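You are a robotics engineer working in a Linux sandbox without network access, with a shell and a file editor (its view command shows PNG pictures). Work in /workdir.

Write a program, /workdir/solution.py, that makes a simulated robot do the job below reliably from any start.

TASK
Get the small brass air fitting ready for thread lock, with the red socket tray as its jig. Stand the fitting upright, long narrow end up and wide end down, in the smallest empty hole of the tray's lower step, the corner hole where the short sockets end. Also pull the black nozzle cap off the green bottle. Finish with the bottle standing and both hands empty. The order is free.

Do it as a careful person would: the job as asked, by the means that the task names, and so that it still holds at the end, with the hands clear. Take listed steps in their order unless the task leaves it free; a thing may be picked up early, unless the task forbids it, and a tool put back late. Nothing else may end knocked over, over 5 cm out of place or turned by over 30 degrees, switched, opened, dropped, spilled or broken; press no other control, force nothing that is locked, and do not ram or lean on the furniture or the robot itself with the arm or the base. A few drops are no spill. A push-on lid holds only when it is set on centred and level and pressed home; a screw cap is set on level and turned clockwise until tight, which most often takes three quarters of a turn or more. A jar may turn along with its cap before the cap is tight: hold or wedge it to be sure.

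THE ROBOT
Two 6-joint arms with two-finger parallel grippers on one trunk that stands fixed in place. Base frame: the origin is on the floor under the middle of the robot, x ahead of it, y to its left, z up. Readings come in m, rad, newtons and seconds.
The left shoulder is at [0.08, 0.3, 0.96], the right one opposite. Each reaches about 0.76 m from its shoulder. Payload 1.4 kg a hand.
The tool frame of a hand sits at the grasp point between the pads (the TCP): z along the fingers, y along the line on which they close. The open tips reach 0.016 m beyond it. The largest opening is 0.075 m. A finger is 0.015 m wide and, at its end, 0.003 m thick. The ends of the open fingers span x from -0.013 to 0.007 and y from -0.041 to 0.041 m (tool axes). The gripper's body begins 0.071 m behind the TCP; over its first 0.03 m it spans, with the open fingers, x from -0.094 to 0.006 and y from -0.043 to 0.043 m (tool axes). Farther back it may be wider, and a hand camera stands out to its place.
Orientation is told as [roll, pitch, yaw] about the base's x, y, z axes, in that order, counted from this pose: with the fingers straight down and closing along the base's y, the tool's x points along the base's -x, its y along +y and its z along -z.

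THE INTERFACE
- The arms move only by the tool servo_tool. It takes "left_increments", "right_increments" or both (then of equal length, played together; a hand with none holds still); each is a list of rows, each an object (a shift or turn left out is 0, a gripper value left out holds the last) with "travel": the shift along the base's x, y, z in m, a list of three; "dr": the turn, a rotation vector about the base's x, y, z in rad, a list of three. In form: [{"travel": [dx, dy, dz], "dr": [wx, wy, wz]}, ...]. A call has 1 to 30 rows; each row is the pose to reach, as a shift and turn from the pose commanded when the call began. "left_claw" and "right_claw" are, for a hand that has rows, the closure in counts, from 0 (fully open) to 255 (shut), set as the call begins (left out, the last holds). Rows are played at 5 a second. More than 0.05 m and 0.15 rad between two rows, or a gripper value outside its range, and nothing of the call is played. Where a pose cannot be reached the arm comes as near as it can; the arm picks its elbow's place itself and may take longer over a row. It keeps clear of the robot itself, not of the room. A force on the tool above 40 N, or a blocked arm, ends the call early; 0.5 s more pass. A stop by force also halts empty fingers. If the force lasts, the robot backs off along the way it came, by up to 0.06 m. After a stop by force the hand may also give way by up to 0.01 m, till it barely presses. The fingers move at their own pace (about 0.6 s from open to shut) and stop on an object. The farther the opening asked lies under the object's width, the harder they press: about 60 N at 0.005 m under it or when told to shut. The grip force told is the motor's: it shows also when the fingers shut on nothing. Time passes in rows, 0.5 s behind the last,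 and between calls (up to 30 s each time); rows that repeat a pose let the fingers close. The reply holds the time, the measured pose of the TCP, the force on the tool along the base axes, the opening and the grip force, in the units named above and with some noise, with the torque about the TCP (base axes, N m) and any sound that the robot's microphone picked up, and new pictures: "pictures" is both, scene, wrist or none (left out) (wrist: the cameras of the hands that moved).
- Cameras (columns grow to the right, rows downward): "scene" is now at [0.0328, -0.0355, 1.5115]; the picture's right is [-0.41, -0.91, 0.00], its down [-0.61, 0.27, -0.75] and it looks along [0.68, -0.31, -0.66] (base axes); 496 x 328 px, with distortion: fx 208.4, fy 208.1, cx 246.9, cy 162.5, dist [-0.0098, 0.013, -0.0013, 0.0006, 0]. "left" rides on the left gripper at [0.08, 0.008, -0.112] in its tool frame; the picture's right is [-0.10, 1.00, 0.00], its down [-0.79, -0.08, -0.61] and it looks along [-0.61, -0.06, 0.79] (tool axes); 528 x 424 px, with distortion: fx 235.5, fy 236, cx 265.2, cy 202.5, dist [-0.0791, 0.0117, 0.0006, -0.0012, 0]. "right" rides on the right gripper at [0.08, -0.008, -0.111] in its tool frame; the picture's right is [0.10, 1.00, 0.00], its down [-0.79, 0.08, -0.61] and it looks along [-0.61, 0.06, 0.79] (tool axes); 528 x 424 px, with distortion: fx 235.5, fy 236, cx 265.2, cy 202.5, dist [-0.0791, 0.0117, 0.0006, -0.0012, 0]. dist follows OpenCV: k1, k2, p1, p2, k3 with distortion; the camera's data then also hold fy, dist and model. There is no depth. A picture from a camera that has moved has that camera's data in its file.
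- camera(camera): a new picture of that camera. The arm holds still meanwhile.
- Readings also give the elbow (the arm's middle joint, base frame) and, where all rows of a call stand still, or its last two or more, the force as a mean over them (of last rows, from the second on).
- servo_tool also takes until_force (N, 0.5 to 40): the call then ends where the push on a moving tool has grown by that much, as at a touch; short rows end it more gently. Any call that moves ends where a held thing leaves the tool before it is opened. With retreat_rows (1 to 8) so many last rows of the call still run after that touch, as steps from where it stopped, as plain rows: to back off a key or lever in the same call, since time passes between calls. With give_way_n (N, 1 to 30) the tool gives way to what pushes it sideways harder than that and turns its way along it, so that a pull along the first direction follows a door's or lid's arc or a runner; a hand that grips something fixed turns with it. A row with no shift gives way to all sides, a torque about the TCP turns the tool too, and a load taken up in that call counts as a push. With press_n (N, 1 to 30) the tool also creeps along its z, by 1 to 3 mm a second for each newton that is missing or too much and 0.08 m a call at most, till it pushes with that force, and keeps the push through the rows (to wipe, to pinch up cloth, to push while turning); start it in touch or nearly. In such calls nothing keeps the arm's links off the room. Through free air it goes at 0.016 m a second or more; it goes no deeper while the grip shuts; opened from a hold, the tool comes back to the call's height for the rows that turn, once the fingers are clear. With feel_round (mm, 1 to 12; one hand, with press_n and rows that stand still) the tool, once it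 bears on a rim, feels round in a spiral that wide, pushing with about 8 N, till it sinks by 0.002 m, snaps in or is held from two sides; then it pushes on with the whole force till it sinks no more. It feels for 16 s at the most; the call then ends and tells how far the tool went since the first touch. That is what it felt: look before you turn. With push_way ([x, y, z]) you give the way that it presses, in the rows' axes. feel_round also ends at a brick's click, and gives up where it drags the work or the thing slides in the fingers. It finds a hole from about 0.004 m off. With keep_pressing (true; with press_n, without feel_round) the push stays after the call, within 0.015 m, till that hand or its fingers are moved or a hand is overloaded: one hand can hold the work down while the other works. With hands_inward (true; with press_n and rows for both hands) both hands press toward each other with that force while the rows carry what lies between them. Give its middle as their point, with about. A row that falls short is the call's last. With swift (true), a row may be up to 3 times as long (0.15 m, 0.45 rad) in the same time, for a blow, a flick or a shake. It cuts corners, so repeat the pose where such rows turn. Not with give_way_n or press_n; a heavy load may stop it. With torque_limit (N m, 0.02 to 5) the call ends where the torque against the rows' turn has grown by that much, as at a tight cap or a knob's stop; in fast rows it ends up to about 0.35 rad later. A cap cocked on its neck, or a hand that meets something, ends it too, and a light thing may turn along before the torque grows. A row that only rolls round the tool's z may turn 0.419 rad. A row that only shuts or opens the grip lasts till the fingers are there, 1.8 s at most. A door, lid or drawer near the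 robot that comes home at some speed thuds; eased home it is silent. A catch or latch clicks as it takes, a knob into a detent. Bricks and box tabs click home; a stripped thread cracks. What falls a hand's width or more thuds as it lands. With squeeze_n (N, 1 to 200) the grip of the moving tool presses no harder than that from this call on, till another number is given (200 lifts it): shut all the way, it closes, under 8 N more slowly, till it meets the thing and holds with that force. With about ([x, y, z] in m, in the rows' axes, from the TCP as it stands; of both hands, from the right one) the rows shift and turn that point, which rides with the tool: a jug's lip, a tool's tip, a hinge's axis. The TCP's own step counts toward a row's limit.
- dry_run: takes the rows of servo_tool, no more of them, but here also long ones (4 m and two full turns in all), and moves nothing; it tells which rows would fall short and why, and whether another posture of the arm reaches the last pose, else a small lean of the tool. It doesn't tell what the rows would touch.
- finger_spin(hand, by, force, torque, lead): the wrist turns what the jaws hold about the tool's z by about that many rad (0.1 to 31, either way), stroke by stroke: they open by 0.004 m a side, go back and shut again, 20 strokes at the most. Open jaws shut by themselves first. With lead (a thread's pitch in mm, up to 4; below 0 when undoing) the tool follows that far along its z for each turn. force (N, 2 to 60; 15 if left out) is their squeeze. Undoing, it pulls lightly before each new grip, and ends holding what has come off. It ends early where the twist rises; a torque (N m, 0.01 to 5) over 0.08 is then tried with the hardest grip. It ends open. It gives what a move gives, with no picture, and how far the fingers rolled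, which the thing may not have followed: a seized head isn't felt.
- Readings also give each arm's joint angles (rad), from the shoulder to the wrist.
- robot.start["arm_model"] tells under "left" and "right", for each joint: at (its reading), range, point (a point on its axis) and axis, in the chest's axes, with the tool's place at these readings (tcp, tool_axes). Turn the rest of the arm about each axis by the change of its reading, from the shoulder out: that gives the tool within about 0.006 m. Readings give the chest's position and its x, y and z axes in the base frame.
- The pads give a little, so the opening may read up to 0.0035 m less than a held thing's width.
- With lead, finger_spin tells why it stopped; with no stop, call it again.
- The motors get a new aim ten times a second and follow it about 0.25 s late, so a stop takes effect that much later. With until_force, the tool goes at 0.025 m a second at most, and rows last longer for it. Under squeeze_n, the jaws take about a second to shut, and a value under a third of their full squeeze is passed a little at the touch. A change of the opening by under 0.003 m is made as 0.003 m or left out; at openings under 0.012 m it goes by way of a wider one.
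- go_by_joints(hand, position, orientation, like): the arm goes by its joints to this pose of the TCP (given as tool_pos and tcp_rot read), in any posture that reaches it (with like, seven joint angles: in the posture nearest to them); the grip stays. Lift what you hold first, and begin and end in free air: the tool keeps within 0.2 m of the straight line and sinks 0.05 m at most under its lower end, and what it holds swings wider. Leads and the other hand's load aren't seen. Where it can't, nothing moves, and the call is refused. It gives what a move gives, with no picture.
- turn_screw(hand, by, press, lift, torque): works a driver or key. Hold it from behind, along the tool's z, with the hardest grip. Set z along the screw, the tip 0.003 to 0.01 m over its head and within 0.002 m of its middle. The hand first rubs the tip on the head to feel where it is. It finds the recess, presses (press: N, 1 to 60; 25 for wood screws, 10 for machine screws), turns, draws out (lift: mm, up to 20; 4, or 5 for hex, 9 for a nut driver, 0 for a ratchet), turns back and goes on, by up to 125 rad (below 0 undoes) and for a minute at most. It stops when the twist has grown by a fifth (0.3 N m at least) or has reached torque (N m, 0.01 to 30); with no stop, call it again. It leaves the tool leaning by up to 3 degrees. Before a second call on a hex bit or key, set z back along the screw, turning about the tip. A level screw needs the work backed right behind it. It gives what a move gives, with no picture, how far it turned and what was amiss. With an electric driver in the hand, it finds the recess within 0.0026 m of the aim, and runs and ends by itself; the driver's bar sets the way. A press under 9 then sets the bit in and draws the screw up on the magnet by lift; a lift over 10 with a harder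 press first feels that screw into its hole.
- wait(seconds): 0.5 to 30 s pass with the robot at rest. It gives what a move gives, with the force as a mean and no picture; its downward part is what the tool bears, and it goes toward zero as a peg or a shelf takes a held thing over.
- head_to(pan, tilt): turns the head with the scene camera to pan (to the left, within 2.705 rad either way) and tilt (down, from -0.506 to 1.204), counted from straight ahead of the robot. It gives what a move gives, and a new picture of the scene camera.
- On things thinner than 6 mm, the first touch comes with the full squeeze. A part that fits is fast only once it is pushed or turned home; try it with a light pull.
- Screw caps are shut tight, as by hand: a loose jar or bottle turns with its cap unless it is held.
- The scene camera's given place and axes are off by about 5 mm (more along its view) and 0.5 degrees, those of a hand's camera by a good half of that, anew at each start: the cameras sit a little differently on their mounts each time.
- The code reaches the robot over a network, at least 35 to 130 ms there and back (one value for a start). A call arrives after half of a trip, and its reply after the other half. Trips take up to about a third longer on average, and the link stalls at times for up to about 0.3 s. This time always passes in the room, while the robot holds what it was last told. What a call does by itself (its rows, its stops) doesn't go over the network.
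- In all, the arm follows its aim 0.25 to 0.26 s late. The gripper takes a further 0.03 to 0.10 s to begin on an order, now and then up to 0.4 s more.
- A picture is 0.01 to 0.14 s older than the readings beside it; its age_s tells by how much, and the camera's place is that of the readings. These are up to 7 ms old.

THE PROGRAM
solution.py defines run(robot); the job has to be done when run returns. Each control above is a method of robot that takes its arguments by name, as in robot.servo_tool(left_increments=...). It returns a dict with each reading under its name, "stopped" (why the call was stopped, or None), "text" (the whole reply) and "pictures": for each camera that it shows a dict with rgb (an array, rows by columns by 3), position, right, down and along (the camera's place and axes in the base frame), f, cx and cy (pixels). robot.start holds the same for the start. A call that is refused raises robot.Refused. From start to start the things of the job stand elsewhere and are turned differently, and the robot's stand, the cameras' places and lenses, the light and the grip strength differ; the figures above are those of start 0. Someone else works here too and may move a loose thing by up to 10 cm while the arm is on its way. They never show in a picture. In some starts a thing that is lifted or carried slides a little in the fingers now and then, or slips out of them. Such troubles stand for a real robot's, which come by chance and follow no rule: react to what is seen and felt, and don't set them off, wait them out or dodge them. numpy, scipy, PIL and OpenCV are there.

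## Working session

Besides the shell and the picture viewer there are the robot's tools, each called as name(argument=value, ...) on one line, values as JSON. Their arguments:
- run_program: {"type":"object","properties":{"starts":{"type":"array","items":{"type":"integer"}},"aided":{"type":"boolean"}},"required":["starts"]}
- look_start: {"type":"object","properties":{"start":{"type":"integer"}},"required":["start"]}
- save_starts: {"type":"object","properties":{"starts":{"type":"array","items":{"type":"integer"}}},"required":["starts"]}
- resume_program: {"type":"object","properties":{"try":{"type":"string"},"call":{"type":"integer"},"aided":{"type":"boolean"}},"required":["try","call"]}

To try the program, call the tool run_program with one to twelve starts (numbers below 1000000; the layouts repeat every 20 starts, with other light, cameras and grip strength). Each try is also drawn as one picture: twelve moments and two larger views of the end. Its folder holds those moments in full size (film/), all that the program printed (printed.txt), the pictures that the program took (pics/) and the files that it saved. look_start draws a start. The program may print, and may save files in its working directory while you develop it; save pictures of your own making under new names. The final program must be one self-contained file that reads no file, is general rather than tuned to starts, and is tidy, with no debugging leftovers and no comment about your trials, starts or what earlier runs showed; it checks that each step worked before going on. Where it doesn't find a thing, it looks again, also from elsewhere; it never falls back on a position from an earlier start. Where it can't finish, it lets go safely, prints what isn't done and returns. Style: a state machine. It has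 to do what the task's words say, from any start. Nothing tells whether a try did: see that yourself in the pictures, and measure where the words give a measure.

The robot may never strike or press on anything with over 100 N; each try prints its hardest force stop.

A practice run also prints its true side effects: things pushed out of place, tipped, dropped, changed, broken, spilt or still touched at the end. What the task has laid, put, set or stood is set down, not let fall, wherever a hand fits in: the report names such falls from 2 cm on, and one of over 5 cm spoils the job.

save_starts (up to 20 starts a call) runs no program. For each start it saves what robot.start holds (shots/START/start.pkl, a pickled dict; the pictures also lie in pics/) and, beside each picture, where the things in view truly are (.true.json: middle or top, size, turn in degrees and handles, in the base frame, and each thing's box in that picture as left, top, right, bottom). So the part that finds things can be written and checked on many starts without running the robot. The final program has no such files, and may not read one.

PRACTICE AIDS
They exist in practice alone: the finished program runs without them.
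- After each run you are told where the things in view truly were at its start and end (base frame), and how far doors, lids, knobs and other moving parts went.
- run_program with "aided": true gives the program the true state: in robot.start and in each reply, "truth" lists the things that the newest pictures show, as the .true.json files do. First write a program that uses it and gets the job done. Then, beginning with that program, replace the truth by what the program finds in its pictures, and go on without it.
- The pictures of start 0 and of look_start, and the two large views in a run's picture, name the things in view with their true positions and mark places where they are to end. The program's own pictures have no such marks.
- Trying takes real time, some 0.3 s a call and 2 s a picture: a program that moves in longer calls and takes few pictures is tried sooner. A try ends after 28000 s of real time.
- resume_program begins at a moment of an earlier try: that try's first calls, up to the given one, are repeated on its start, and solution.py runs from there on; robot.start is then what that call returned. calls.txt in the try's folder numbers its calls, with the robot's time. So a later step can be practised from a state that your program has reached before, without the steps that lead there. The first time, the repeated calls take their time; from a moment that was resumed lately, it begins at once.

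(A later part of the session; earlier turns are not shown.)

```bash
cd /workdir/dev; cat src/h_job.py
```

```text
# ---------------------------------------------------------------- the job

class State(Enum):
    FIND_FITTING = auto()
    REACH_FITTING = auto()
    GRIP_FITTING = auto()
    CARRY_FITTING = auto()
    INSERT_FITTING = auto()
    PUT_FITTING_BACK = auto()
    RELEASE_FITTING = auto()
    CHECK_FITTING = auto()
    FIND_BOTTLE = auto()
    LOOK_AT_BOTTLE = auto()
    PLAN_HANDS = auto()
    HOLD_BOTTLE = auto()
    FETCH_BOTTLE = auto()
    NIP_CAP = auto()
    PULL_CAP = auto()
    SET_CAP_DOWN = auto()
    CHECK_NOZZLE = auto()
    RELEASE_BOTTLE = auto()
    CHECK_BOTTLE = auto()
    DONE = auto()


class Job(Scene):
    """The state machine. Each state is the method of its name, which returns the next state."""

    MOST_SEARCHES = 6
    AIMS_BEYOND = np.array([0, -1, 1.5, -3, 3.5]) * MM
    PINCH = np.array([-1, 0, 10.5]) * MM
    PINCH_OPENING = 30 * MM
    NIP = np.array([-1, 0, 8]) * MM
    NIP_OPENING, NIP_TILT = 23 * MM, 50 * DEG
    HOLD_Z, HOLD_TILT, HOLD_SHORT = 80 * MM, 74 * DEG, 3 * MM
    WITHIN_REACH, FETCHING_COST = np.array([0.4, 0, BENCH_Z]), 2.5

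    def __init__(self, robot):
        super().__init__(robot)
        self.visits = Counter()
        self.open_goals = {"fitting": "the fitting does not stand in the hole", "cap": "the cap is not off the bottle",
                           "bottle": "the bottle was not seen standing"}
        self.tilt = self.pick_azimuth = self.place_azimuth = self.pick_place = None
        self.holder = self.puller = self.hold_azimuth = self.pull_azimuth = None

    def run(self):
        state = State.FIND_FITTING
        while state is not State.DONE:
            self.visits[state] += 1
            state = getattr(self, state.name.lower())()
        self.park()
        print("Not done: " + "; ".join(self.open_goals.values()) + "." if self.open_goals else "Done.")

    def finds(self, spot, state):
        """Every failed step leads back to a search. Some of the later ones begin elsewhere, and their number is limited."""
        visit = self.visits[state]
        return visit <= self.MOST_SEARCHES and self.search(spot, hands_first=visit > 2 and visit % 2 == 1)

    def standing(self, thing, foot, axes):
        """The tool's pose, near these axes, that has the held thing upright with its foot at this point."""
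        axis = axes @ thing.in_hand.axes[:, 2]
        righting = rotation(unit(np.cross(axis, UP)) * np.arccos(np.clip(axis @ UP, -1, 1)))
        return placing(thing.in_hand.origin, foot, righting @ axes)

    def set_down(self, thing, place, axes):
        """Lowers a held thing till the soft arm lightly leans it on the bench. Tells whether it was still held."""
        hand = thing.holder
        hand.go(self.standing(thing, place + 14 * MM * UP, axes), pace=15 * MM)
        held = self.sees_held(thing)
        if held:
            hand.hoist(thing.in_hand.origin, BENCH_Z - 1.5 * MM)
        thing.pass_to(None)
        return held

    # -------- the fitting

    def pinching(self, azimuth, tilt, above=0.0, back=0.0):
        target = self.fitting.pose(FITTING_GRIP) + above * UP - back * heading(azimuth)
        return placing(self.PINCH, target, tool_axes(tilt, azimuth))

    def over_hole(self, height, back=0.0):
        foot = self.tray.pose.origin + height * UP - back * heading(self.place_azimuth)
        return self.standing(self.fitting, foot, tool_axes(self.tilt, self.place_azimuth))

    def toward_fitting(self):
        return self.right.arm.azimuth_to(self.fitting.pose.origin)

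    def find_fitting(self):
        if not self.finds(self.spot_fitting, State.FIND_FITTING):
            return State.FIND_BOTTLE
        self.glance()
        return State.REACH_FITTING

    def reach_fitting(self):
        hand = self.right

        def overview(azimuth):
            return [self.pinching(azimuth, 33 * DEG, 0.11, 0.06)]

        for _ in range(3):
            azimuth = self.best_approach(hand, overview, FULL_OPENING, self.bottle.bulk(), self.toward_fitting())
            hand.go(*overview(azimuth), rest=2)
            picture = self.picture(hand)
            if self.accept(self.match_fitting(hand, picture), 0.7):
                break
            if not self.spot_fitting(hand, picture):
                return State.FIND_FITTING
        self.glance()
        self.plan_fitting(self.toward_fitting())
        for above, tilt in ((60 * MM, self.tilt - 8 * DEG), (25 * MM, self.tilt)):
            hand.go(self.pinching(self.pick_azimuth, tilt, above), rest=2, opening=self.PINCH_OPENING)
            if not self.accept(self.match_fitting(hand, self.picture(hand)), 0.7):
                return State.FIND_FITTING
        return State.GRIP_FITTING

    def plan_fitting(self, radial):
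        """The fitting stays upright, so one tilt has to serve at both ends: the steepest that leaves the elbow bent."""
        def at_hole(azimuth):
            return [placing(self.PINCH, self.tray.pose(50 * MM * UP), tool_axes(self.tilt, azimuth))]

        def at_fitting(azimuth):
            return [self.pinching(azimuth, self.tilt, above) for above in (0, 30 * MM)]

        hand, facing = self.right, self.tray.yaw + 20 * DEG
        for self.tilt in np.arange(35, 54) * DEG:
            if all(hand.reaches(pose, 0.75) for pose in at_hole(facing) + at_fitting(radial)):
                break
        self.pick_azimuth = self.best_approach(hand, at_fitting, self.PINCH_OPENING, self.bottle.bulk(), radial)
        self.place_azimuth = self.best_approach(hand, at_hole, 16 * MM, self.bottle.bulk(), facing)

    def grip_fitting(self):
        hand, fitting = self.right, self.fitting
        hand.go(self.pinching(self.pick_azimuth, self.tilt, 6 * MM), pace=6 * MM)
        for _ in range(4):
            hand.settle(self.pinching(self.pick_azimuth, self.tilt), 0.8 * MM, 1 * MM, self.PINCH)
            if not self.sees(hand, fitting, 0.6):
                return State.FIND_FITTING
            if np.linalg.norm(hand.pose(self.PINCH) - fitting.pose(FITTING_GRIP)) < 1.4 * MM:
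                break
        hand.set_jaws(0)
        if not 5 * MM < hand.opening < 12 * MM:
            hand.set_jaws(self.PINCH_OPENING)
            return State.FIND_FITTING
        self.pick_place, fitting.shape = fitting.pose.origin, FITTING_BASE
        fitting.pass_to(hand)
        fitting.loosen(np.array([0.2, 1, 0.2]) * MM, 1 * DEG)
        self.sees_held(fitting)
        hand.shift(26 * MM * UP, pace=10 * MM)
        return State.CARRY_FITTING if self.sees_held(fitting) else State.CHECK_FITTING

    def carry_fitting(self):
        self.right.go(self.over_hole(28 * MM, 35 * MM), pace=15 * MM)
        if not self.sees_held(self.fitting):
            return State.CHECK_FITTING
        return State.INSERT_FITTING if self.tray_in_sight else State.PUT_FITTING_BACK

    def insert_fitting(self):
        """The camera judges depth worst, so where the fitting stays on the rim the next try aims nearer or farther."""
        hand, fitting = self.right, self.fitting
        for beyond in self.AIMS_BEYOND:
            hand.go(self.over_hole(27 * MM), pace=8 * MM)
            for _ in range(4):
                if not self.sees_held(fitting):
                    return State.CHECK_FITTING
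                aim = self.tray.pose(HOLE_RIM_Z * UP) + beyond * heading(self.place_azimuth)
                if hand.line_up(fitting.in_hand.origin, aim, 0.5 * MM):
                    break
            if not self.tray_in_sight:
                break
            hand.hoist(fitting.in_hand.origin, BENCH_Z + HOLE_FLOOR_Z)
            self.tray.loosen(np.array([0.7, 0.7, 0]) * MM, np.array([0, 0, 0.2]) * DEG)
            self.picture(hand)
            if fitting.pose.origin[2] < BENCH_Z + HOLE_RIM_Z - 7 * MM:
                return State.RELEASE_FITTING
            hand.hoist(fitting.in_hand.origin, BENCH_Z + 27 * MM)
        return State.PUT_FITTING_BACK

    def put_fitting_back(self):
        self.right.go(self.over_hole(28 * MM, 35 * MM), pace=8 * MM)
        self.set_down(self.fitting, self.pick_place, tool_axes(self.tilt, self.pick_azimuth))
        self.right.let_go(self.PINCH_OPENING, 35 * MM * UP)
        return State.FIND_FITTING

    def release_fitting(self):
        self.right.let_go(17 * MM, 30 * MM * UP - 10 * MM * heading(self.place_azimuth))
        return State.CHECK_FITTING

    def check_fitting(self):
        """Seated, only the fitting's head shows, at a known height over the hole."""
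        hand, fitting = self.right, self.fitting
        fitting.forget()
        hand.shift(15 * MM * UP, opening=self.PINCH_OPENING)
        for above, back in ((65 * MM, 10 * MM), (75 * MM, 40 * MM)):
            target = self.tray.pose(above * UP) - back * heading(self.place_azimuth)
            hand.go(placing(self.PINCH, target, tool_axes(self.tilt, self.place_azimuth)), pace=15 * MM, rest=2)
            picture = self.picture(hand)
            fitting.shape = FITTING_HEAD
            fitting.put(self.tray.pose.shifted(HOLE_FLOOR_Z * UP), np.array([1, 1, 0.7]) * MM, np.array([2, 2, 0]) * DEG)
            if self.accept(self.match(hand, picture, fitting), 0.6):
                del self.open_goals["fitting"]
                return State.FIND_BOTTLE
            fitting.forget()
        return State.FIND_FITTING

    # -------- the bottle

    def viewing(self, azimuth):
        return Pose(self.bottle.pose.origin + 0.185 * UP - 0.14 * heading(azimuth), tool_axes(47 * DEG, azimuth))

    def holding(self, azimuth, back=0.0, above=0.0):
        place = self.bottle.pose.origin + (self.HOLD_Z + above) * UP - (self.HOLD_SHORT + back) * heading(azimuth)
        return Pose(place, tool_axes(self.HOLD_TILT, azimuth))

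    def nipping(self, azimuth, back=0.0, above=0.0):
        target = self.bottle.pose(CAP_SEAT + CAP_GRIP) + above * UP - back * heading(azimuth)
        return placing(self.NIP, target, tool_axes(self.NIP_TILT, azimuth))

    def from_the_side(self, hand):
        return hand.arm.azimuth_to(self.bottle.pose.origin) - self.outward(hand) * 20 * DEG

    def find_bottle(self):
        return State.LOOK_AT_BOTTLE if self.finds(self.spot_bottle, State.FIND_BOTTLE) else State.DONE

    def look_at_bottle(self):
        self.right.go(self.viewing(self.from_the_side(self.right)), rest=2)
        if not self.accept(self.match_bottle(self.right, self.picture(self.right), self.bottle.pose.origin)):
            return State.FIND_BOTTLE
        self.left.go(self.viewing(self.from_the_side(self.left)), rest=2)
        return State.PLAN_HANDS if self.sees(self.left, self.bottle) else State.FIND_BOTTLE

    def plan_hands(self):
        """One hand is to hold the bottle and the other to pull, from far enough apart. Else one fetches it nearer."""
        plans = []
        for holder, puller in (self.hands, self.hands[::-1]):
            holds = self.approaches(holder, lambda a: [self.holding(a), self.holding(a, 70 * MM, 20 * MM)], FULL_OPENING,
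                                    self.tray.bulk() + self.fitting.bulk(), self.from_the_side(holder))
            pulls = self.approaches(puller, lambda a: [self.nipping(a), self.nipping(a, 0, 50 * MM)], self.NIP_OPENING,
                                    [], self.from_the_side(puller))
            for hold, hold_cost in holds.items():
                hold_cost += 0.4 * np.sin(2 * (hold - self.bottle.yaw)) ** 2
                plans.append((hold_cost + self.FETCHING_COST, holder, puller, hold, None))
                for pull, pull_cost in pulls.items():
                    crowding = max(140 * DEG - abs(wrapped(hold - pull)), 0) / (20 * DEG)
                    plans.append((hold_cost + pull_cost + crowding ** 2, holder, puller, hold, pull))
        if not plans:
            return State.FIND_BOTTLE
        _, self.holder, self.puller, self.hold_azimuth, self.pull_azimuth = min(plans, key=lambda plan: plan[0])
        if self.pull_azimuth is None:
            self.park(self.puller)
            return State.HOLD_BOTTLE
        self.puller.go(self.viewing(self.pull_azimuth), rest=2)
        return State.HOLD_BOTTLE if self.sees(self.puller, self.bottle) else State.FIND_BOTTLE

    def hold_bottle(self):
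        hand, azimuth = self.holder, self.hold_azimuth
        hand.go(self.viewing(azimuth), rest=0)
        for back, above, pace in ((90 * MM, 30 * MM, 25 * MM), (45 * MM, 8 * MM, 12 * MM)):
            hand.go(self.holding(azimuth, back, above), pace=pace, rest=2)
            if not self.sees(hand, self.bottle):
                return State.FIND_BOTTLE
        hand.go(self.holding(azimuth, 0, 3 * MM), pace=10 * MM)
        for _ in range(2):
            hand.settle(self.holding(azimuth), 1 * MM, 2 * MM)
            if not self.sees(hand, self.bottle):
                return State.FIND_BOTTLE
        hand.set_jaws(0, rest=8, squeeze_n=30)
        self.bottle.loosen(np.array([2, 2, 0]) * MM, np.array([1, 1, 10]) * DEG)
        if hand.opening < 20 * MM or not self.sees(hand, self.bottle):
            return State.RELEASE_BOTTLE
        return State.FETCH_BOTTLE if self.pull_azimuth is None else State.NIP_CAP

    def fetch_bottle(self):
        hand, bottle = self.holder, self.bottle
        place = bottle.pose.origin + 45 * MM * unit(self.WITHIN_REACH - bottle.pose.origin)
        bottle.pass_to(hand)
        hand.hoist(bottle.in_hand.origin, BENCH_Z + 10 * MM)
        self.set_down(bottle, place, hand.pose.axes)
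        return State.RELEASE_BOTTLE

    def nip_cap(self):
        hand, azimuth = self.puller, self.pull_azimuth
        hand.go(self.nipping(azimuth, 45 * MM, 20 * MM), rest=2, opening=40 * MM)
        self.sees(hand, self.bottle)
        hand.go(self.nipping(azimuth, 22 * MM, 8 * MM), pace=8 * MM, rest=2, opening=self.NIP_OPENING)
        self.sees(hand, self.bottle)
        hand.settle(self.nipping(azimuth, 18 * MM, 5 * MM), 1.5 * MM, 3 * MM, self.NIP)
        hand.shift(self.nipping(azimuth)(self.NIP) - hand.pose(self.NIP), pace=5 * MM)
        hand.settle(self.nipping(azimuth), 1 * MM, 2 * MM, self.NIP)
        self.sees(hand, self.bottle)
        hand.settle(self.nipping(azimuth), 1 * MM, 2 * MM, self.NIP)
        hand.set_jaws(0, squeeze_n=200)
        if 1.5 * MM < hand.opening < 16 * MM:
            return State.PULL_CAP
        return self.nip_failed()

    def nip_failed(self):
        self.puller.set_jaws(self.NIP_OPENING)
        return State.NIP_CAP if self.visits[State.NIP_CAP] % 2 else State.RELEASE_BOTTLE

    def pull_cap(self):
        """The puller draws up bit by bit while the holder keeps the bottle down on the bench."""
        holder, puller = self.holder, self.puller
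        self.cap.put(self.bottle.pose.shifted(CAP_SEAT), np.full(3, 1 * MM), np.full(3, 1 * DEG))
        self.cap.pass_to(puller)
        nipped, held = puller.read_pose, holder.read_pose

        def parted():
            holder.read(puller.reply)
            return (puller.read_pose.origin - nipped.origin - holder.read_pose.origin + held.origin)[2] > 15 * MM

        for step in range(24):
            if step < 6:
                holder.lean(-1.5 * UP)
            puller.shift((nipped.origin - puller.read_pose.origin) * [1, 1, 0] + 4 * MM * UP, rest=0)
            if parted() or "pop" in str(puller.reply.get("heard")):
                puller.command(Pose(nipped.origin + 66 * MM * UP, puller.commanded.axes), pace=10 * MM)
                break
        holder.command(held, pace=15 * MM)
        if not self.nozzle_bare(puller, self.picture(puller)):
            self.cap.forget()
            puller.command(nipped if puller.opening > 1.5 * MM else puller.read_pose, pace=10 * MM)
            return self.nip_failed()
        self.cap.loosen(np.array([3, 0.5, 3]) * MM, 3 * DEG)
        return State.SET_CAP_DOWN if puller.opening > 1.5 * MM else State.CHECK_NOZZLE

    def set_cap_down(self):
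        """The cap goes on the free strip before the tray, on the puller's side of the bottle."""
        hand = self.puller
        along = self.tray.pose.inverse()(self.bottle.pose.origin)[1] + self.outward(hand) * 0.14
        place = self.tray.pose([-0.16, along, 0])

        def at_place(azimuth):
            return [self.standing(self.cap, place + z * UP, tool_axes(self.NIP_TILT, azimuth)) for z in (0, 0.16)]

        obstacles = self.bottle.bulk() + self.tray.bulk() + self.holder.solids()
        azimuth = self.best_approach(hand, at_place, 35 * MM, obstacles, hand.arm.azimuth_to(place))
        hand.shift(-50 * MM * heading(self.pull_azimuth), pace=15 * MM, rest=0)
        hand.go(at_place(azimuth)[1], pace=20 * MM)
        if not (self.sees_held(self.cap) and self.set_down(self.cap, place, tool_axes(self.NIP_TILT, azimuth))):
            return State.CHECK_NOZZLE
        hand.let_go(35 * MM, 45 * MM * UP)
        return self.uncapped()

    def check_nozzle(self):
        """A cap that has slipped out of the fingers may have fallen back on the bottle."""
        hand = self.puller
        self.cap.forget()
        self.rise(hand)
        hand.go(self.viewing(self.pull_azimuth), rest=2, opening=40 * MM)
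        if not self.nozzle_bare(hand, self.picture(hand)):
            return self.nip_failed()
        print("The cap slipped out of the fingers and lies where it fell.")
        return self.uncapped()

    def uncapped(self):
        del self.open_goals["cap"]
        self.bottle.shape = BARE_BOTTLE
        return State.RELEASE_BOTTLE

    def release_bottle(self):
        self.park(self.puller)
        self.holder.let_go(FULL_OPENING, 15 * MM * UP - 45 * MM * heading(self.hold_azimuth))
        return State.FIND_BOTTLE if "cap" in self.open_goals else State.CHECK_BOTTLE

    def check_bottle(self):
        if self.search(self.spot_bottle):
            del self.open_goals["bottle"]
        return State.DONE


def run(robot):
    Job(robot).run()
```

```bash
cd /workdir; cat dev/devins.py dev/devlog.py dev/devjob.py; for d in runs/017_*; do echo == $d; grep -n "hoist to 4.0\|RELEASE\|PUT_\|INSERT" $d/trace.txt | cut -c1-170; done
```

```text
def show(s, tag):
    s.picture(s.right); t = TRUTH['brass air fitting']
    print(f'  >> {len(LOG)-1} {tag} true {mm(tr("brass air fitting") - hole_true())} tilt {t["tilt"]} est {mm(s.fitting.pose.origin - s.tray.pose.origin)}')
class TestJob(DevJob):
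    def release_fitting(s):
        hand = s.right; show(s, 'in'); k = s.visits[State.RELEASE_FITTING]
        if k >= 6: return super().release_fitting()
        hand.hoist(s.fitting.in_hand.origin, BENCH_Z + 27 * MM)
        hand.go(s.over_hole(28 * MM, 40 * MM).shifted(40 * MM * heading(k * 2.4 + 1) * [0.5, 1, 0]), pace=10 * MM)
        return State.CARRY_FITTING
    def find_bottle(s): return State.DONE
DevJob = TestJob


# ======================= development only
import pickle
np.set_printoptions(precision=3, suppress=True, linewidth=200)
LOG, SHOTS, TRUTH = [], [], {}
class Logged:
    Refused = Exception
    def __init__(s, robot):
        s.robot = robot; s.start = robot.start; s.Refused = robot.Refused; s.note('start', {}, robot.start)
    def note(s, name, kw, r):
        for t in r.get('truth', []): TRUTH[t['name']] = t
        LOG.append((name, kw, r))
        if r.get('stopped') or any('reach' in k for k in r): print('   !!', len(LOG)-1, r.get('stopped'), [k for k in r if 'reach' in k])
        for k in r:
            if 'sound' in k or 'heard' in k: print('   !!', len(LOG)-1, k, r[k])
    def __getattr__(s, name):
        def call(**kw):
            r = getattr(s.robot, name)(**kw); s.note(name, kw, r); return r
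        return call
def tr(name, key='centre'):
    return np.array(TRUTH[name][key], float) if name in TRUTH else np.full(3, np.nan)
def mm(v): return np.round(np.asarray(v) * 1e3, 1)
def hole_true(): return tr('red tray front row 1/4 hole', 'top') - [0, 0, 0.004]
def dump(): pickle.dump((LOG, SHOTS), open('log.pkl', 'wb'))
import time
NAMES = ('tray', 'fitting', 'bottle', 'cap')
def rel(name): return tr(name) - hole_true()
class DevJob(Job):
    def match(s, camera, picture, thing):
        m = super().match(camera, picture, thing); m.what = (camera, picture, [n for n in NAMES if getattr(s, n) is thing][0]); return m
    def accept(s, m, least_support=0.45):
        good = super().accept(m, least_support)
        camera, picture, name = m.what; call = len(LOG) - 1; mean = s.belief.mean
        out = f'  {call} {camera.name[0]} {name} {"ok" if good else "NO"} n{m.count} s{m.support:.2f} u{m.surprise:.1f} b{m.blur:.1f}'
        T = {'fitting': ('brass air fitting', 0.0135), 'bottle': ('thread lock bottle', 0.075), 'cap': ('nozzle cap', 0.025)}.get(name)
        th = getattr(s, name)
        if T and s.tray.anchor:
            est = th.pose([0, 0, T[1]]) - s.tray.pose.origin
            out += f' est {mm(est)} tilt {np.arccos(min(1,th.pose.axes[2,2]))/DEG:.1f}'
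            if T[0] in TRUTH:
                out += f'/{TRUTH[T[0]].get("tilt")} err {mm(est - rel(T[0]))}'
                if name != 'cap': out += f' dyaw {wrapped(th.yaw - TRUTH[T[0]]["yaw"] * DEG, np.pi if name == "bottle" else np.pi / 3) / DEG:.0f}'
            if th.holder: out += f' inhand {mm(th.in_hand(th.grip))} w {mm(th.holder.opening)}'
        print(out)
        use = mean if good else m.mean
        e = camera.eye_for(use, picture).inverse(); P = lambda p: ((e * p).origin, (e * p).axes)
        shot = dict(call=call, side=camera.name, tag=name + (' ok' if good else ' NO') + f' {m.support:.2f}', name=name, shapes={n: getattr(s, n).shape is FITTING_HEAD or getattr(s, n).shape is BARE_BOTTLE for n in NAMES},
                    opening=getattr(camera, 'opening', 0), good=good, mean=mean.copy(), **{n: P(getattr(s, n).pose_for(use)) for n in NAMES if getattr(s, n).anchor})
        if camera is not s.head: shot['hand'] = P(camera.pose_for(use))
        SHOTS.append(shot)
        return good
    def nozzle_bare(s, hand, picture):
        r = super().nozzle_bare(hand, picture)
        print(f'  {len(LOG)-1} nozzle', r, seen_at(picture, hand.eye_for(s.belief.mean, picture), whiteness(picture.rgb), s.bottle.pose(CAP_SEAT + box((-2, 0, 2), (-2, 0, 2), (5, 8, 11)))).mean().round(2), 'w', mm(hand.opening)); return r
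def traced_hoist(h, point, level, f=Hand.hoist):
    a, n = h.pose(point), len(LOG); f(h, point, level); b = h.pose(point)
    print(f'  {n}-{len(LOG)-1} hoist to {mm(level - BENCH_Z)} from {mm(a[2] - BENCH_Z)} got {mm(b[2] - BENCH_Z)} drift {mm(b - a)[:2]} lead {h.lead[SHOULDER]:.3f}')
Hand.hoist = traced_hoist
def traced(name):
    def state(s):
        print(f'{name.upper()} call {len(LOG)} t {LOG[-1][2].get("t")} cpu {time.process_time():.0f}')
        nxt = getattr(Job, name)(s)
        if name == 'reach_fitting' and s.tilt: print(f'  plan tilt {s.tilt/DEG:.0f} pick {s.pick_azimuth/DEG:.0f} place {s.place_azimuth/DEG:.0f}')
        if name == 'plan_hands' and s.holder: print(f'  plan holder {s.holder.name} {s.hold_azimuth/DEG:.0f} pull {(s.pull_azimuth or 0)/DEG:.0f} yaw {s.bottle.yaw/DEG%180:.0f}')
        return nxt
    return state
for _st in State:
    if _st is not State.DONE: setattr(DevJob, _st.name.lower(), traced(_st.name.lower()))
def run(robot):
    import io, sys, traceback
    robot = Logged(robot); real = sys.stdout; sys.stdout = buf = io.StringIO()
    try: DevJob(robot).run()
    except Exception: print(traceback.format_exc())
    finally:
        sys.stdout = real; open('trace.txt', 'w').write(buf.getvalue())
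        for n, kw, r in LOG:
            for p in (r.get('pictures') or {}).values(): p['rgb'] = np.asarray(p['rgb'], np.uint8)
        dump()
        lines = buf.getvalue().splitlines()
        print(' '.join(l.split()[0][:4] + l.split()[0].split('_')[-1][:1].lower() for l in lines if ' call ' in l and l[0].isupper()), '|', lines[-1] if not lines[-1] == '' else lines[-2])
== runs/017_start11
27:INSERT_FITTING call 40 t 48.5 cpu 4
32:  44-49 hoist to 4.0 from 30.9 got 3.6 drift [-1.4 -0.1] lead 0.013
40:INSERT_FITTING call 63 t 73.6 cpu 5
45:  67-72 hoist to 4.0 from 31.8 got 3.4 drift [-1.3  0.3] lead 0.008
53:INSERT_FITTING call 87 t 98.7 cpu 6
62:  119-124 hoist to 4.0 from 25.9 got 4.5 drift [-0.8 -0.6] lead 0.015
70:INSERT_FITTING call 138 t 146.5 cpu 8
79:  152-158 hoist to 4.0 from 30.3 got 4.1 drift [-1.   0.3] lead 0.015
87:INSERT_FITTING call 174 t 183.2 cpu 9
92:  180-185 hoist to 4.0 from 28.4 got 4.1 drift [-0.8  1.1] lead 0.013
100:INSERT_FITTING call 200 t 210.0 cpu 10
109:  224-230 hoist to 4.0 from 27.9 got 2.6 drift [-0.3 -0.7] lead 0.014
113:RELEASE_FITTING call 233 t 240.2 cpu 12
== runs/017_start12
27:INSERT_FITTING call 36 t 45.1 cpu 4
36:  54-60 hoist to 4.0 from 23.0 got 1.8 drift [-0.7  0.2] lead 0.005
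44:INSERT_FITTING call 75 t 83.8 cpu 5
53:  91-97 hoist to 4.0 from 26.8 got 3.5 drift [-0.1 -0.5] lead 0.017
61:INSERT_FITTING call 112 t 120.6 cpu 7
70:  127-134 hoist to 4.0 from 27.8 got 2.6 drift [0.3 0.4] lead 0.022
78:INSERT_FITTING call 151 t 160.4 cpu 9
83:  156-162 hoist to 4.0 from 33.1 got 4.8 drift [-0.5  0.4] lead 0.018
91:INSERT_FITTING call 178 t 190.1 cpu 10
98:  193-199 hoist to 4.0 from 26.0 got 2.9 drift [0.4 0.8] lead 0.014
106:INSERT_FITTING call 214 t 225.8 cpu 11
111:  224-230 hoist to 4.0 from 30.1 got 2.8 drift [0.8 0.1] lead 0.020
115:RELEASE_FITTING call 233 t 245.1 cpu 12
== runs/017_start15
25:INSERT_FITTING call 29 t 39.3 cpu 4
34:  45-51 hoist to 4.0 from 28.2 got 3.6 drift [-1.3 -0.1] lead 0.017
42:INSERT_FITTING call 65 t 76.7 cpu 5
51:  80-87 hoist to 4.0 from 30.1 got 2.9 drift [-1.5 -0.3] lead 0.019
59:INSERT_FITTING call 102 t 114.7 cpu 7
64:  108-113 hoist to 4.0 from 30.1 got 3.1 drift [-1.7  1.2] lead 0.015
72:INSERT_FITTING call 127 t 143.1 cpu 8
77:  131-137 hoist to 4.0 from 29.5 got 3.3 drift [-1.2  0.9] lead 0.017
85:INSERT_FITTING call 151 t 170.4 cpu 9
90:  164-170 hoist to 4.0 from 29.6 got 3.2 drift [-1.1  0.5] lead 0.015
98:INSERT_FITTING call 184 t 204.2 cpu 10
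107:  197-202 hoist to 4.0 from 30.2 got 3.7 drift [-1.2  0.8] lead 0.012
111:RELEASE_FITTING call 205 t 225.8 cpu 11
== runs/017_start7
27:INSERT_FITTING call 44 t 51.8 cpu 4
37:  70-77 hoist to 4.0 from 24.8 got 5.0 drift [-1.   0.5] lead 0.012
45:INSERT_FITTING call 91 t 98.7 cpu 6
54:  111-117 hoist to 4.0 from 28.4 got 3.0 drift [0.1 0.5] lead 0.014
62:INSERT_FITTING call 133 t 140.3 cpu 7
71:  157-163 hoist to 4.0 from 25.2 got 2.8 drift [1.4 0.9] lead 0.019
79:INSERT_FITTING call 176 t 183.1 cpu 9
86:  182-188 hoist to 4.0 from 31.5 got 2.7 drift [2.3 0.6] lead 0.011
94:INSERT_FITTING call 202 t 212.4 cpu 10
104:  234-240 hoist to 4.0 from 27.8 got 2.7 drift [0.9 1. ] lead 0.019
112:INSERT_FITTING call 255 t 264.5 cpu 12
121:  272-279 hoist to 4.0 from 29.5 got 2.2 drift [2.  0.9] lead 0.008
125:RELEASE_FITTING call 282 t 290.8 cpu 14
== runs/017_start9
25:INSERT_FITTING call 30 t 38.9 cpu 4
34:  46-51 hoist to 4.0 from 28.0 got 3.1 drift [-1.2 -0.3] lead 0.012
42:INSERT_FITTING call 65 t 74.6 cpu 5
51:  82-87 hoist to 4.0 from 27.2 got 4.9 drift [-0.1 -0.5] lead 0.021
59:INSERT_FITTING call 102 t 111.5 cpu 7
68:  114-120 hoist to 4.0 from 30.0 got 2.8 drift [ 0.3 -0.4] lead 0.018
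76:INSERT_FITTING call 135 t 145.9 cpu 8
81:  140-146 hoist to 4.0 from 31.4 got 3.0 drift [0.3 0.4] lead 0.018
89:INSERT_FITTING call 161 t 174.0 cpu 10
94:  166-171 hoist to 4.0 from 29.6 got 2.7 drift [-0.2  0.4] lead 0.013
102:INSERT_FITTING call 186 t 200.7 cpu 11
111:  203-210 hoist to 4.0 from 30.2 got 2.8 drift [ 0.3 -0.3] lead 0.029
115:RELEASE_FITTING call 213 t 227.1 cpu 12
```

```bash
cd /workdir; cat dev/devtest.py dev/cases.py dev/devlayouts.py | cut -c1-220; for s in 9 10; do echo == $s; grep -n -A14 "PULL_CAP" runs/015_start$s/trace.txt | cut -c1-170; done; grep -n -B6 -A6 "blocked" runs/015_start11/trace.txt | cut -c1-170; cat dev/mv.py dev/show.py dev/mont.py
```

```text
def layout():
    b = tr('thread lock bottle')[:2]
    return min(LAYOUTS, key=lambda k: np.linalg.norm(b - LAYOUTS[k]))
class TestJob(DevJob):
    def __init__(s, robot):
        super().__init__(robot); s.case = CASES.get(layout()); s.fired = 0; print('CASE', layout(), s.case)
    def fire(s, name):
        if s.case and s.case[0] == name and not s.fired: s.fired = 1; print('   ** fire', s.case, len(LOG)); return True
    def drop(s, hand):
        hand.set_jaws(hand.opening + 5 * MM, rest=1); hand.set_jaws(0, rest=3)
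    def fake(s, thing, d):
        thing.anchor = thing.anchor.shifted(np.r_[d, 0] * MM)
    def carry_fitting(s):
        if s.fire('fit_slip'):
            h = s.right; goal = s.over_hole(28 * MM, 35 * MM if s.case[1] < 1 else 0)
            h.go(h.pose.toward(goal, min(s.case[1], 1) * 0.8), pace=15 * MM, rest=0)
            h.go(h.pose.toward(goal, 0.2 if s.case[1] < 1 else 0.9), pace=15 * MM, rest=0, opening=h.opening + 5 * MM); h.set_jaws(0)
        return super().carry_fitting()
    def reach_fitting(s):
        if s.fire('fit_moved_far'): s.fake(s.fitting, s.case[1])
        return super().reach_fitting()
    def plan_fitting(s, radial):
        if s.fire('fit_moved_mid'): s.fake(s.fitting, s.case[1])
        return super().plan_fitting(radial)
    def grip_fitting(s):
        if s.fire('fit_moved_near'): s.fake(s.fitting, s.case[1])
        return super().grip_fitting()
    def insert_fitting(s):
        if s.fire('fit_elsewhere'):
            s.pick_place = s.tray.pose(np.r_[s.case[1], 0] * MM); s.pick_azimuth = s.right.arm.azimuth_to(s.pick_place); return State.PUT_FITTING_BACK
        return super().insert_fitting()
    def look_at_bottle(s):
        if s.fire('bot_moved_far'): s.fake(s.bottle, s.case[1])
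        return super().look_at_bottle()
    def hold_bottle(s):
        if s.fire('bot_moved_mid'): s.fake(s.bottle, s.case[1])
        return super().hold_bottle()
    def plan_hands(s):
        if s.case and s.case[0] == 'bot_out':
            if s.fired < s.case[1]:
                s.fired += 1; s.FETCHING_COST = -10; s.WITHIN_REACH = s.bottle.pose.origin + np.r_[s.case[2], 0]; s.visits[State.FIND_BOTTLE] = 0
            else: s.FETCHING_COST, s.WITHIN_REACH = Job.FETCHING_COST, Job.WITHIN_REACH
        return super().plan_hands()
    def nozzle_bare(s, hand, picture):
        if s.fire('cap_slip_pull'): s.drop(hand); picture = s.picture(hand)
        return super().nozzle_bare(hand, picture)
    def set_cap_down(s):
        if s.fire('cap_slip'):
            s.puller.shift(-s.case[1] * MM * heading(s.pull_azimuth)); s.drop(s.puller)
        return super().set_cap_down()
DevJob = TestJob

CASES = {0: ('fit_slip', 0.1), 1: ('fit_slip', 0.6), 2: ('fit_slip', 1), 3: ('fit_moved_far', (60, 70)), 4: ('fit_moved_mid', (-30, -80)),
         5: ('fit_elsewhere', (40, -35)), 7: ('bot_moved_far', (-50, 80)), 8: ('bot_moved_mid', (30, 40)), 11: ('bot_out', 2, (0.5, 0.5)),
         14: ('bot_out', 1, (1, -0.5)), 9: ('cap_slip_pull',), 10: ('cap_slip', 0)}

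LAYOUTS = {0: [0.52, 0.086], 1: [0.446, 0.231], 2: [0.516, 0.02], 3: [0.452, 0.001], 4: [0.37, 0.197], 5: [0.46, 0.087], 6: [0.569, -0.071], 7: [0.524, 0.161], 8: [0.498, 0.179], 9: [0.491, 0.02], 10: [0.519, 0.108], 11:
== 9
99:PULL_CAP call 194 t 222.5 cpu 11
100-   !! 199 heard pop
101-  202 r tray ok n74 s0.80 u1.3 b0.1
102-   ** fire ('cap_slip_pull',) 203
103-  205 r tray ok n74 s0.73 u1.3 b0.0
104-  205 nozzle True 0.43 w 0.0
105-CHECK_NOZZLE call 206 t 235.4 cpu 11
106-  207 r tray ok n177 s0.84 u3.1 b-0.0
107-  207 nozzle True 0.83 w 40.0
108-The cap slipped out of the fingers and lies where it fell.
109-RELEASE_BOTTLE call 208 t 238.5 cpu 11
110-CHECK_BOTTLE call 214 t 250.3 cpu 12
111-  218 s tray ok n132 s0.82 u0.2 b0.4
112-  218 s bottle ok n31 s0.97 u1.0 b-0.3 est [-97.3 193.6  75. ] tilt 0.0/0 err [ 0.7 -1.4  0. ] dyaw -2
113-Done.
== 10
67:PULL_CAP call 95 t 124.3 cpu 8
68-   !! 100 heard pop
69-  103 l tray ok n61 s0.73 u1.0 b-0.0
70-  103 nozzle True 1.0 w 5.6
71-   ** fire ('cap_slip', 0) 104
72-SET_CAP_DOWN call 107 t 137.4 cpu 8
73-  109 l tray ok n94 s0.79 u2.8 b0.1
74-CHECK_NOZZLE call 110 t 142.3 cpu 9
75-  111 l tray ok n62 s0.66 u2.1 b0.2
76-  111 nozzle True 0.33 w 40.0
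77-The cap slipped out of the fingers and lies where it fell.
78-RELEASE_BOTTLE call 112 t 145.8 cpu 9
79-CHECK_BOTTLE call 118 t 157.2 cpu 9
80-  122 s tray ok n140 s0.86 u0.3 b0.3
81-  122 s bottle ok n34 s1.00 u0.8 b-0.3 est [-66.4 283.3  75. ] tilt 0.0/0 err [ 1.6 -1.7  0. ] dyaw -3
137-  197 l bottle ok n42 s0.79 u0.8 b-0.2 est [-123.7  340.2   75. ] tilt 0.4/0 err [-1.7 -2.8 -0. ] dyaw -0
138-  199 l tray ok n88 s0.69 u0.4 b0.3
139-  199 l bottle ok n42 s0.95 u0.4 b-0.2 est [-123.7  340.1   75. ] tilt 0.4/0 err [-1.7 -2.9 -0. ] dyaw 0
140-  203 l tray ok n94 s0.70 u0.7 b0.2
141-  203 l bottle ok n38 s0.86 u0.8 b-0.2 est [-123.8  340.    75. ] tilt 0.4/0 err [-0.8 -3.  -0. ] dyaw -0
142-PULL_CAP call 205 t 292.1 cpu 15
143:   !! 215 stopped in row 1 (right hand): the arm was blocked; the commanded pose is now the measured one []
144-   !! 230 heard pop
145-  233 l tray ok n106 s0.65 u1.9 b0.1
146-  233 nozzle True 1.0 w 5.1
147-SET_CAP_DOWN call 234 t 316.3 cpu 15
148-  236 l tray ok n116 s0.76 u1.5 b0.1
149-  236 l cap ok n60 s0.88 u1.4 b-0.2 est [-44.1 464.4 173. ] tilt 1.4/1 err [-3.1 -5.6  0. ] inhand [ 1.1 -0.4  9. ] w 5.1
from sh import *
# mv.py run side from to : per call motion
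run,side,a,b=sys.argv[1],sys.argv[2],int(sys.argv[3]),int(sys.argv[4]); name=sys.argv[5] if len(sys.argv)>5 else 'brass air fitting'
LOG,SHOTS=load(run); st=LOG[0][2]; arm=Arm(st,side); arm.low[2]=0.05; cmd=read_pose(st,side); hole=None
for i,(n,kw,r) in enumerate(LOG):
    h=truth(r,'red tray front row 1/4 hole')
    if h: hole=np.array(h['top'])-[0,0,0.004]
    if side+'_increments' not in kw: continue
    row=kw[side+'_increments'][-1]; cmd=Pose(cmd.origin+row['travel'],rotation(row.get('dr',[0,0,0]))@cmd.axes)
    rp=read_pose(r,side)
    if r.get('stopped') or any('out of reach' in k for k in r): cmd=rp
    q=np.array(r[side+'_joint angles'])[Arm.JOINTS]; qc,ok=arm.inverse(cmd,q); t=truth(r,name) if r.get('pictures') else None
    if a<=i<=b: print(i,len(kw[side+'_increments']),'mv',np.round(np.array(row['travel'])*1e3,1),'pos',np.round(rp.origin*1e3,1),'lead',np.round((cmd.origin-rp.origin)*1e3,1),np.round((qc-q)*1e3).astype(int),'q',q.round(2) if i in(a,b) or r.get('stopped') else '','F',r[side+'_wrist_force'],'w',r[side+'_opening'],(np.round((np.array(t['centre'])-hole)*1e3),t['tilt']) if t else '')
from core import *
import sys
def load(run):
    LOG,SHOTS=pickle.load(open(f'/workdir/runs/{run}/log.pkl','rb')); return LOG,SHOTS
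def pic_of(LOG,s):
    return Picture(LOG[s['call']][2]['pictures'][s['side']]).balanced(Hand.GRIPPER_TINT,Hand.GRIPPER_IN_PICTURE)
if __name__=='__main__':
    LOG,SHOTS=load(sys.argv[1]); z=float(sys.argv[2]); cols=int(sys.argv[3]); want=[int(a) for a in sys.argv[4:]]
    ims=[]
    for s in SHOTS:
        if want and s['call'] not in want: continue
        pic=pic_of(LOG,s); P={k:Pose(*v) for k,v in s.items() if isinstance(v,tuple)}
        fs=finger_shape(s['opening']); hid=[P['hand'](p) for p in fs.parts+fs.clutter]
        items=[(fs,P['hand'],[],dark_look)]
        for k,sh,lk in (('tray',TRAY,red_look),('fit',FITTING,brass_look),('bottle',BOTTLE,bottle_look),('cap',CAP,bottle_look)):
            if k in P: items.append((sh,P[k],hid,lk))
        c=pic.project(P['hand']([0,0,0.01])); w,h=1600/cols/z/2,1300/cols/z/2
        if z>2.5 and 'fit' in P and 'cap' not in P: c=pic.project(P['fit']([0,0,0.013]))
        ims.append(label(overlay(pic,items,(c[0]-w,c[1]-h,c[0]+w,c[1]+h),z),f"{s['call']} {s['tag']}"))
    sheet(ims,cols)
import sys,glob
from PIL import Image, ImageDraw
def mont(files,out,cols=3,scale=1.0,crop=None):
    ims=[Image.open(f).convert('RGB') for f in files]
    if crop: ims=[i.crop(crop) for i in ims]
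    w=int(max(i.width for i in ims)*scale);h=int(max(i.height for i in ims)*scale)
    M=Image.new('RGB',(w*cols,h*((len(ims)+cols-1)//cols)))
    for k,(i,f) in enumerate(zip(ims,files)):
        i=i.resize((int(i.width*scale),int(i.height*scale)),Image.LANCZOS)
        ImageDraw.Draw(i).text((3,3),'/'.join(f.split('/')[-3:]),fill=(255,255,0))
        M.paste(i,((k%cols)*w,(k//cols)*h))
    M.save(out)
if __name__=='__main__':
    cols=int(sys.argv[1]);scale=float(sys.argv[2]);args=sys.argv[3:];crop=None
    if ',' in args[0]: crop=tuple(map(int,args[0].split(',')));args=args[1:]
    mont(args,'/workdir/pics/m.png',cols,scale,crop)
```

```bash
cd /workdir/dev; cat sh.py core.py | cut -c1-200; python3 mv.py 015_start11 right 204 232 | cut -c1-200; python3 mv.py 015_start11 left 204 232 | cut -c1-200; grep -n "plan holder" ../runs/015_start11/trace.txt
```

```text
from core import *
import sys
def load(run): return pickle.load(open(f'/workdir/runs/{run}/log.pkl','rb'))
def pic_of(LOG,s):
    p=Picture(LOG[s['call']][2]['pictures'][s['side']])
    return p.balanced(Head.ROOM_TINT) if s['side']=='scene' else p.balanced(Hand.GRIPPER_TINT,Hand.GRIPPER_IN_PICTURE)
def last_shots(SHOTS):
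    d={}
    for s in SHOTS: d[s['call']]=s
    return d
def poses(s): return {k:Pose(*s[k]) for k in ('tray','fitting','bottle','cap','hand') if k in s}
def hid_of(s):
    P=poses(s)
    if 'hand' not in P: return []
    fs=finger_shape(s['opening']); return contours([P['hand'](p) for p in fs.parts+fs.clutter])
def tile(LOG,s,centre,w,h,z,draw=('fitting','bottle','tray','cap','hand'),tag=''):
    pic=pic_of(LOG,s); P=poses(s); hid=hid_of(s); items=[]
    for k,sh,lk in (('tray',TRAY,red_look),('fitting',FITTING_HEAD if s['shapes']['fitting'] else FITTING,brass_look),('bottle',BARE_BOTTLE if s['shapes']['bottle'] else BOTTLE,bottle_look),('cap',CAP
        if k in P and k in draw: items.append((sh,P[k],hid,lk))
    if 'hand' in P and 'hand' in draw: items.append((finger_shape(s['opening']),P['hand'],[],dark_look))
    c=pic.centre if centre not in P else pic.project(P[centre]({'fitting':[0,0,.013],'bottle':[0,0,.08],'cap':[0,0,.025]}.get(centre,[0,0,0])))
    return label(overlay(pic,items,(c[0]-w,c[1]-h,c[0]+w,c[1]+h),z,flip=s['side']!='scene'),f"{tag} {s['call']} {s['tag']}")
if __name__=='__main__':
    # sh.py centre w h zoom cols draw run:call,call ...
    centre,w,h,z,cols,draw=sys.argv[1],int(sys.argv[2]),int(sys.argv[3]),float(sys.argv[4]),int(sys.argv[5]),sys.argv[6]
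    draw=[k for k in ('fitting','bottle','tray','cap','hand') if k[0] in draw]; ims=[]
    for a in sys.argv[7:]:
        run,calls=a.split(':'); LOG,SHOTS=load(run); L=last_shots(SHOTS)
        for c in calls.split(','): ims.append(tile(LOG,L[int(c)],centre,w,h,z,draw,run.split('start')[1]))
    sheet(ims,cols)
import glob,pickle
for f in sorted(glob.glob('/workdir/dev/src/*.py')): exec(compile(open(f).read(),f,'exec'))
from PIL import Image
np.set_printoptions(precision=4,suppress=True,linewidth=170)
def overlay(picture,items,box=None,z=3,flip=True):
    """items: (shape,pose in camera frame,hiding,look or None)"""
    im=cv2.resize(np.uint8(picture.rgb),None,fx=z,fy=z,interpolation=cv2.INTER_CUBIC)
    for shape,pose,hiding,look in items:
        P,N=outline(picture,shape,pose,hiding,2.5)
        if not len(P): continue
        px=picture.project(P); ok=np.ones(len(P),bool)
        if look:
            off,ok=find_edges(*look(picture.rgb),px,N,2); ok&=np.abs(off)<1.1
        for p,o in zip(px,ok): cv2.circle(im,tuple(np.int32(((p+.5)*z-.5).round())),1,(0,255,0) if o else (0,255,255),-1)
    if box is not None:
        b=np.int32(np.array(box)*z); im=np.pad(im,((600,600),(600,600),(0,0)))[b[1]+600:b[3]+600,b[0]+600:b[2]+600]
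    return im[::-1,::-1].copy() if flip else im
def sheet(ims,cols,out='/workdir/pics/m.png'):
    h=max(i.shape[0] for i in ims);w=max(i.shape[1] for i in ims)
    M=np.zeros((h*((len(ims)+cols-1)//cols),w*cols,3),np.uint8)
    for k,i in enumerate(ims): M[k//cols*h:k//cols*h+i.shape[0],k%cols*w:k%cols*w+i.shape[1]]=i
    Image.fromarray(M).save(out)
def label(im,t): cv2.putText(im,t,(3,14),0,0.5,(255,255,0),1); return im
def truth(rep,name):
    for t in rep.get('truth',[]):
        if t['name']==name: return t
def read_pose(r,side): return Pose(r[side+'_tool_pos'],Rotation.from_euler('xyz',r[side+'_tcp_rot']).as_matrix()@FINGERS_DOWN)
205 1 mv [ -2.   -2.6 -19.2] pos [511.5 266.1 993.6] lead [ -3.3  -0.8 -16.3] [ 1 16 -3 27 -5 -2] q  F [-9.9, -10.8, 1.1] w 0.0549 
207 1 mv [ -2.4  -3.1 -18.9] pos [511.5 265.9 992.6] lead [ -5.7  -3.6 -34.3] [ 1 25 12 49 -3 -1] q  F [-10.8, -13.2, 0.7] w 0.0549 
209 1 mv [ -2.9  -3.5 -18.6] pos [511.  267.2 992.6] lead [ -8.1  -8.5 -52.9] [ 0 36 22 79 -2 -5] q  F [5.5, 5.4, 5.7] w 0.0549 
211 1 mv [ -3.3  -4.  -18.4] pos [510.2 268.3 991.4] lead [-10.6 -13.6 -70.1] [ -2  49  28 114  -1 -10] q  F [-7.3, -8.1, 4.4] w 0.0549 
213 1 mv [ -3.7  -4.5 -18.1] pos [510.3 268.7 991.3] lead [-14.4 -18.5 -88.1] [  0  58  44 136   3 -14] q  F [0.2, -0.3, 6.2] w 0.0549 
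215 1 mv [ -4.1  -5.  -17.7] pos [511.8 268.3 995.2] lead [0. 0. 0.] [ 0 -1  0  1  0  0] q [ 0.84  1.09  0.68  0.03  1.31 -0.08] F [0.5, 1.2, 0.5] w 0.0549 
232 2 mv [-1.  -0.7 -0.1] pos [509.5 266.9 999.1] lead [ 1.3  0.7 -4. ] [  0   9  -1 -10   3   1] q [ 0.85  1.07  0.69  0.04  1.31 -0.11] F [-1.5, -1.9, 0.5] w 0.0549 
204 5 mv [0. 0. 0.] pos [ 508.3  274.5 1059.3] lead [ 1.7  0.9 -4.9] [ 1  8  5 -8  7  2] q [-0.16  0.39  1.19  1.1   0.75 -0.95] F [1.9, 0.8, 2.3] w 0.0053 
206 1 mv [0. 0. 4.] pos [ 508.3  274.3 1059.3] lead [ 1.7  1.1 -0.9] [  1   8 -10   3   9  -1] q  F [-5.2, -2.2, -3.5] w 0.0053 
208 1 mv [0.  0.2 4. ] pos [ 508.5  274.5 1059.7] lead [1.5 1.1 2.7] [  1   5 -19  10   7  -2] q  F [-5.1, -1.4, -5.4] w 0.0053 
210 1 mv [-0.2  0.   4. ] pos [ 509.1  274.8 1059.7] lead [0.7 0.8 6.7] [  1  -2 -21  11   4  -2] q  F [-5.9, -2.8, -6.7] w 0.0053 
212 1 mv [-0.8 -0.3  4. ] pos [ 509.2  275.5 1060.2] lead [-0.2 -0.2 10.2] [ -1  -9 -24  12  -3   1] q  F [-6.3, -1.9, -7.5] w 0.0053 
214 1 mv [-0.9 -1.   4. ] pos [ 509.3  275.4 1060.4] lead [-1.2 -1.1 14. ] [ -1 -10 -32  21  -9   3] q  F [-6.3, -2.3, -8.9] w 0.0053 
216 1 mv [-1.  -0.9  4. ] pos [ 509.7  275.7 1060.3] lead [-2.6 -2.3 18.1] [ -1 -10 -48  36 -12   6] q  F [-4.0, -1.1, -4.8] w 0.0053 
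217 1 mv [-1.4 -1.2  4. ] pos [ 509.5  275.8 1062.5] lead [-3.8 -3.6 19.9] [  1 -14 -50  38 -16   9] q  F [-6.6, -2.8, -7.2] w 0.0053 
218 1 mv [-1.2 -1.3  4. ] pos [ 509.2  276.1 1064.8] lead [-4.7 -5.2 21.6] [  3 -14 -55  43 -22  12] q  F [-4.8, -2.0, -6.1] w 0.0053 
219 1 mv [-0.9 -1.6  4. ] pos [ 509.2  276.2 1067.2] lead [-5.6 -6.9 23.2] [  3 -16 -55  42 -31  15] q  F [-5.8, -1.5, -8.2] w 0.0053 
220 1 mv [-0.9 -1.7  4. ] pos [ 509.2  276.6 1069.4] lead [-6.5 -9.  25. ] [  5 -17 -59  47 -34  22] q  F [-4.9, -1.6, -8.3] w 0.0053 
221 1 mv [-0.9 -2.1  4. ] pos [ 509.   276.6 1072.1] lead [ -7.2 -11.1  26.3] [  9 -16 -64  51 -39  27] q  F [-4.5, 0.0, -8.7] w 0.0053 
222 1 mv [-0.7 -2.1  4. ] pos [ 509.   276.1 1074.8] lead [ -7.9 -12.7  27.6] [ 10 -15 -68  55 -47  29] q  F [-3.5, 0.7, -8.3] w 0.0053 
223 1 mv [-0.7 -1.6  4. ] pos [ 509.   276.2 1077.9] lead [ -8.6 -14.4  28.5] [ 12 -18 -71  55 -49  34] q  F [-5.0, 0.5, -8.5] w 0.0053 
224 1 mv [-0.7 -1.7  4. ] pos [ 508.8  275.7 1081.9] lead [ -9.1 -15.6  28.5] [ 13 -15 -71  56 -56  36] q  F [-10.3, -1.3, -12.1] w 0.0053 
225 1 mv [-0.5 -1.2  4. ] pos [ 508.8  275.2 1085.3] lead [ -9.6 -16.3  29.1] [ 12 -16 -72  54 -61  38] q  F [0.0, 2.9, -5.5] w 0.0053 
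226 1 mv [-0.5 -0.7  4. ] pos [ 508.7  275.  1086.4] lead [-10.  -16.8  32. ] [ 13 -12 -89  66 -62  40] q  F [-5.2, 0.8, -10.7] w 0.0053 
227 1 mv [-0.4 -0.5  4. ] pos [ 508.8  274.9 1091.8] lead [-10.5 -17.2  30.6] [ 14 -12 -85  63 -63  41] q  F [-6.0, 1.6, -9.8] w 0.0053 
228 1 mv [-0.5 -0.4  4. ] pos [ 508.7  275.1 1094.8] lead [-10.9 -17.8  31.6] [ 15  -8 -93  67 -63  42] q  F [-5.4, 0.1, -9.8] w 0.0053 
229 1 mv [-0.4 -0.6  4. ] pos [ 509.   275.  1098.3] lead [-11.6 -18.3  32.1] [ 12  -8 -96  68 -71  44] q  F [-11.2, -1.5, -15.4] w 0.0053 
230 1 mv [-0.7 -0.5  4. ] pos [ 504.2  268.2 1112. ] lead [ -7.5 -12.   22.4] [  6   3 -84  58 -52  16] q  F [-5.1, -0.5, -7.3] w 0.0051 
231 4 mv [11.6 18.3 -9.1] pos [ 508.8  276.2 1112.3] lead [-0.5 -1.7 13. ] [ -3  18 -76  40 -20   1] q  F [-6.5, -2.8, -5.0] w 0.0051 
48:  plan holder left -9 pull 0 yaw 177
67:  plan holder left -9 pull 0 yaw 178
94:  plan holder left -12 pull 0 yaw 174
123:  plan holder right 65 pull -59 yaw 170
```

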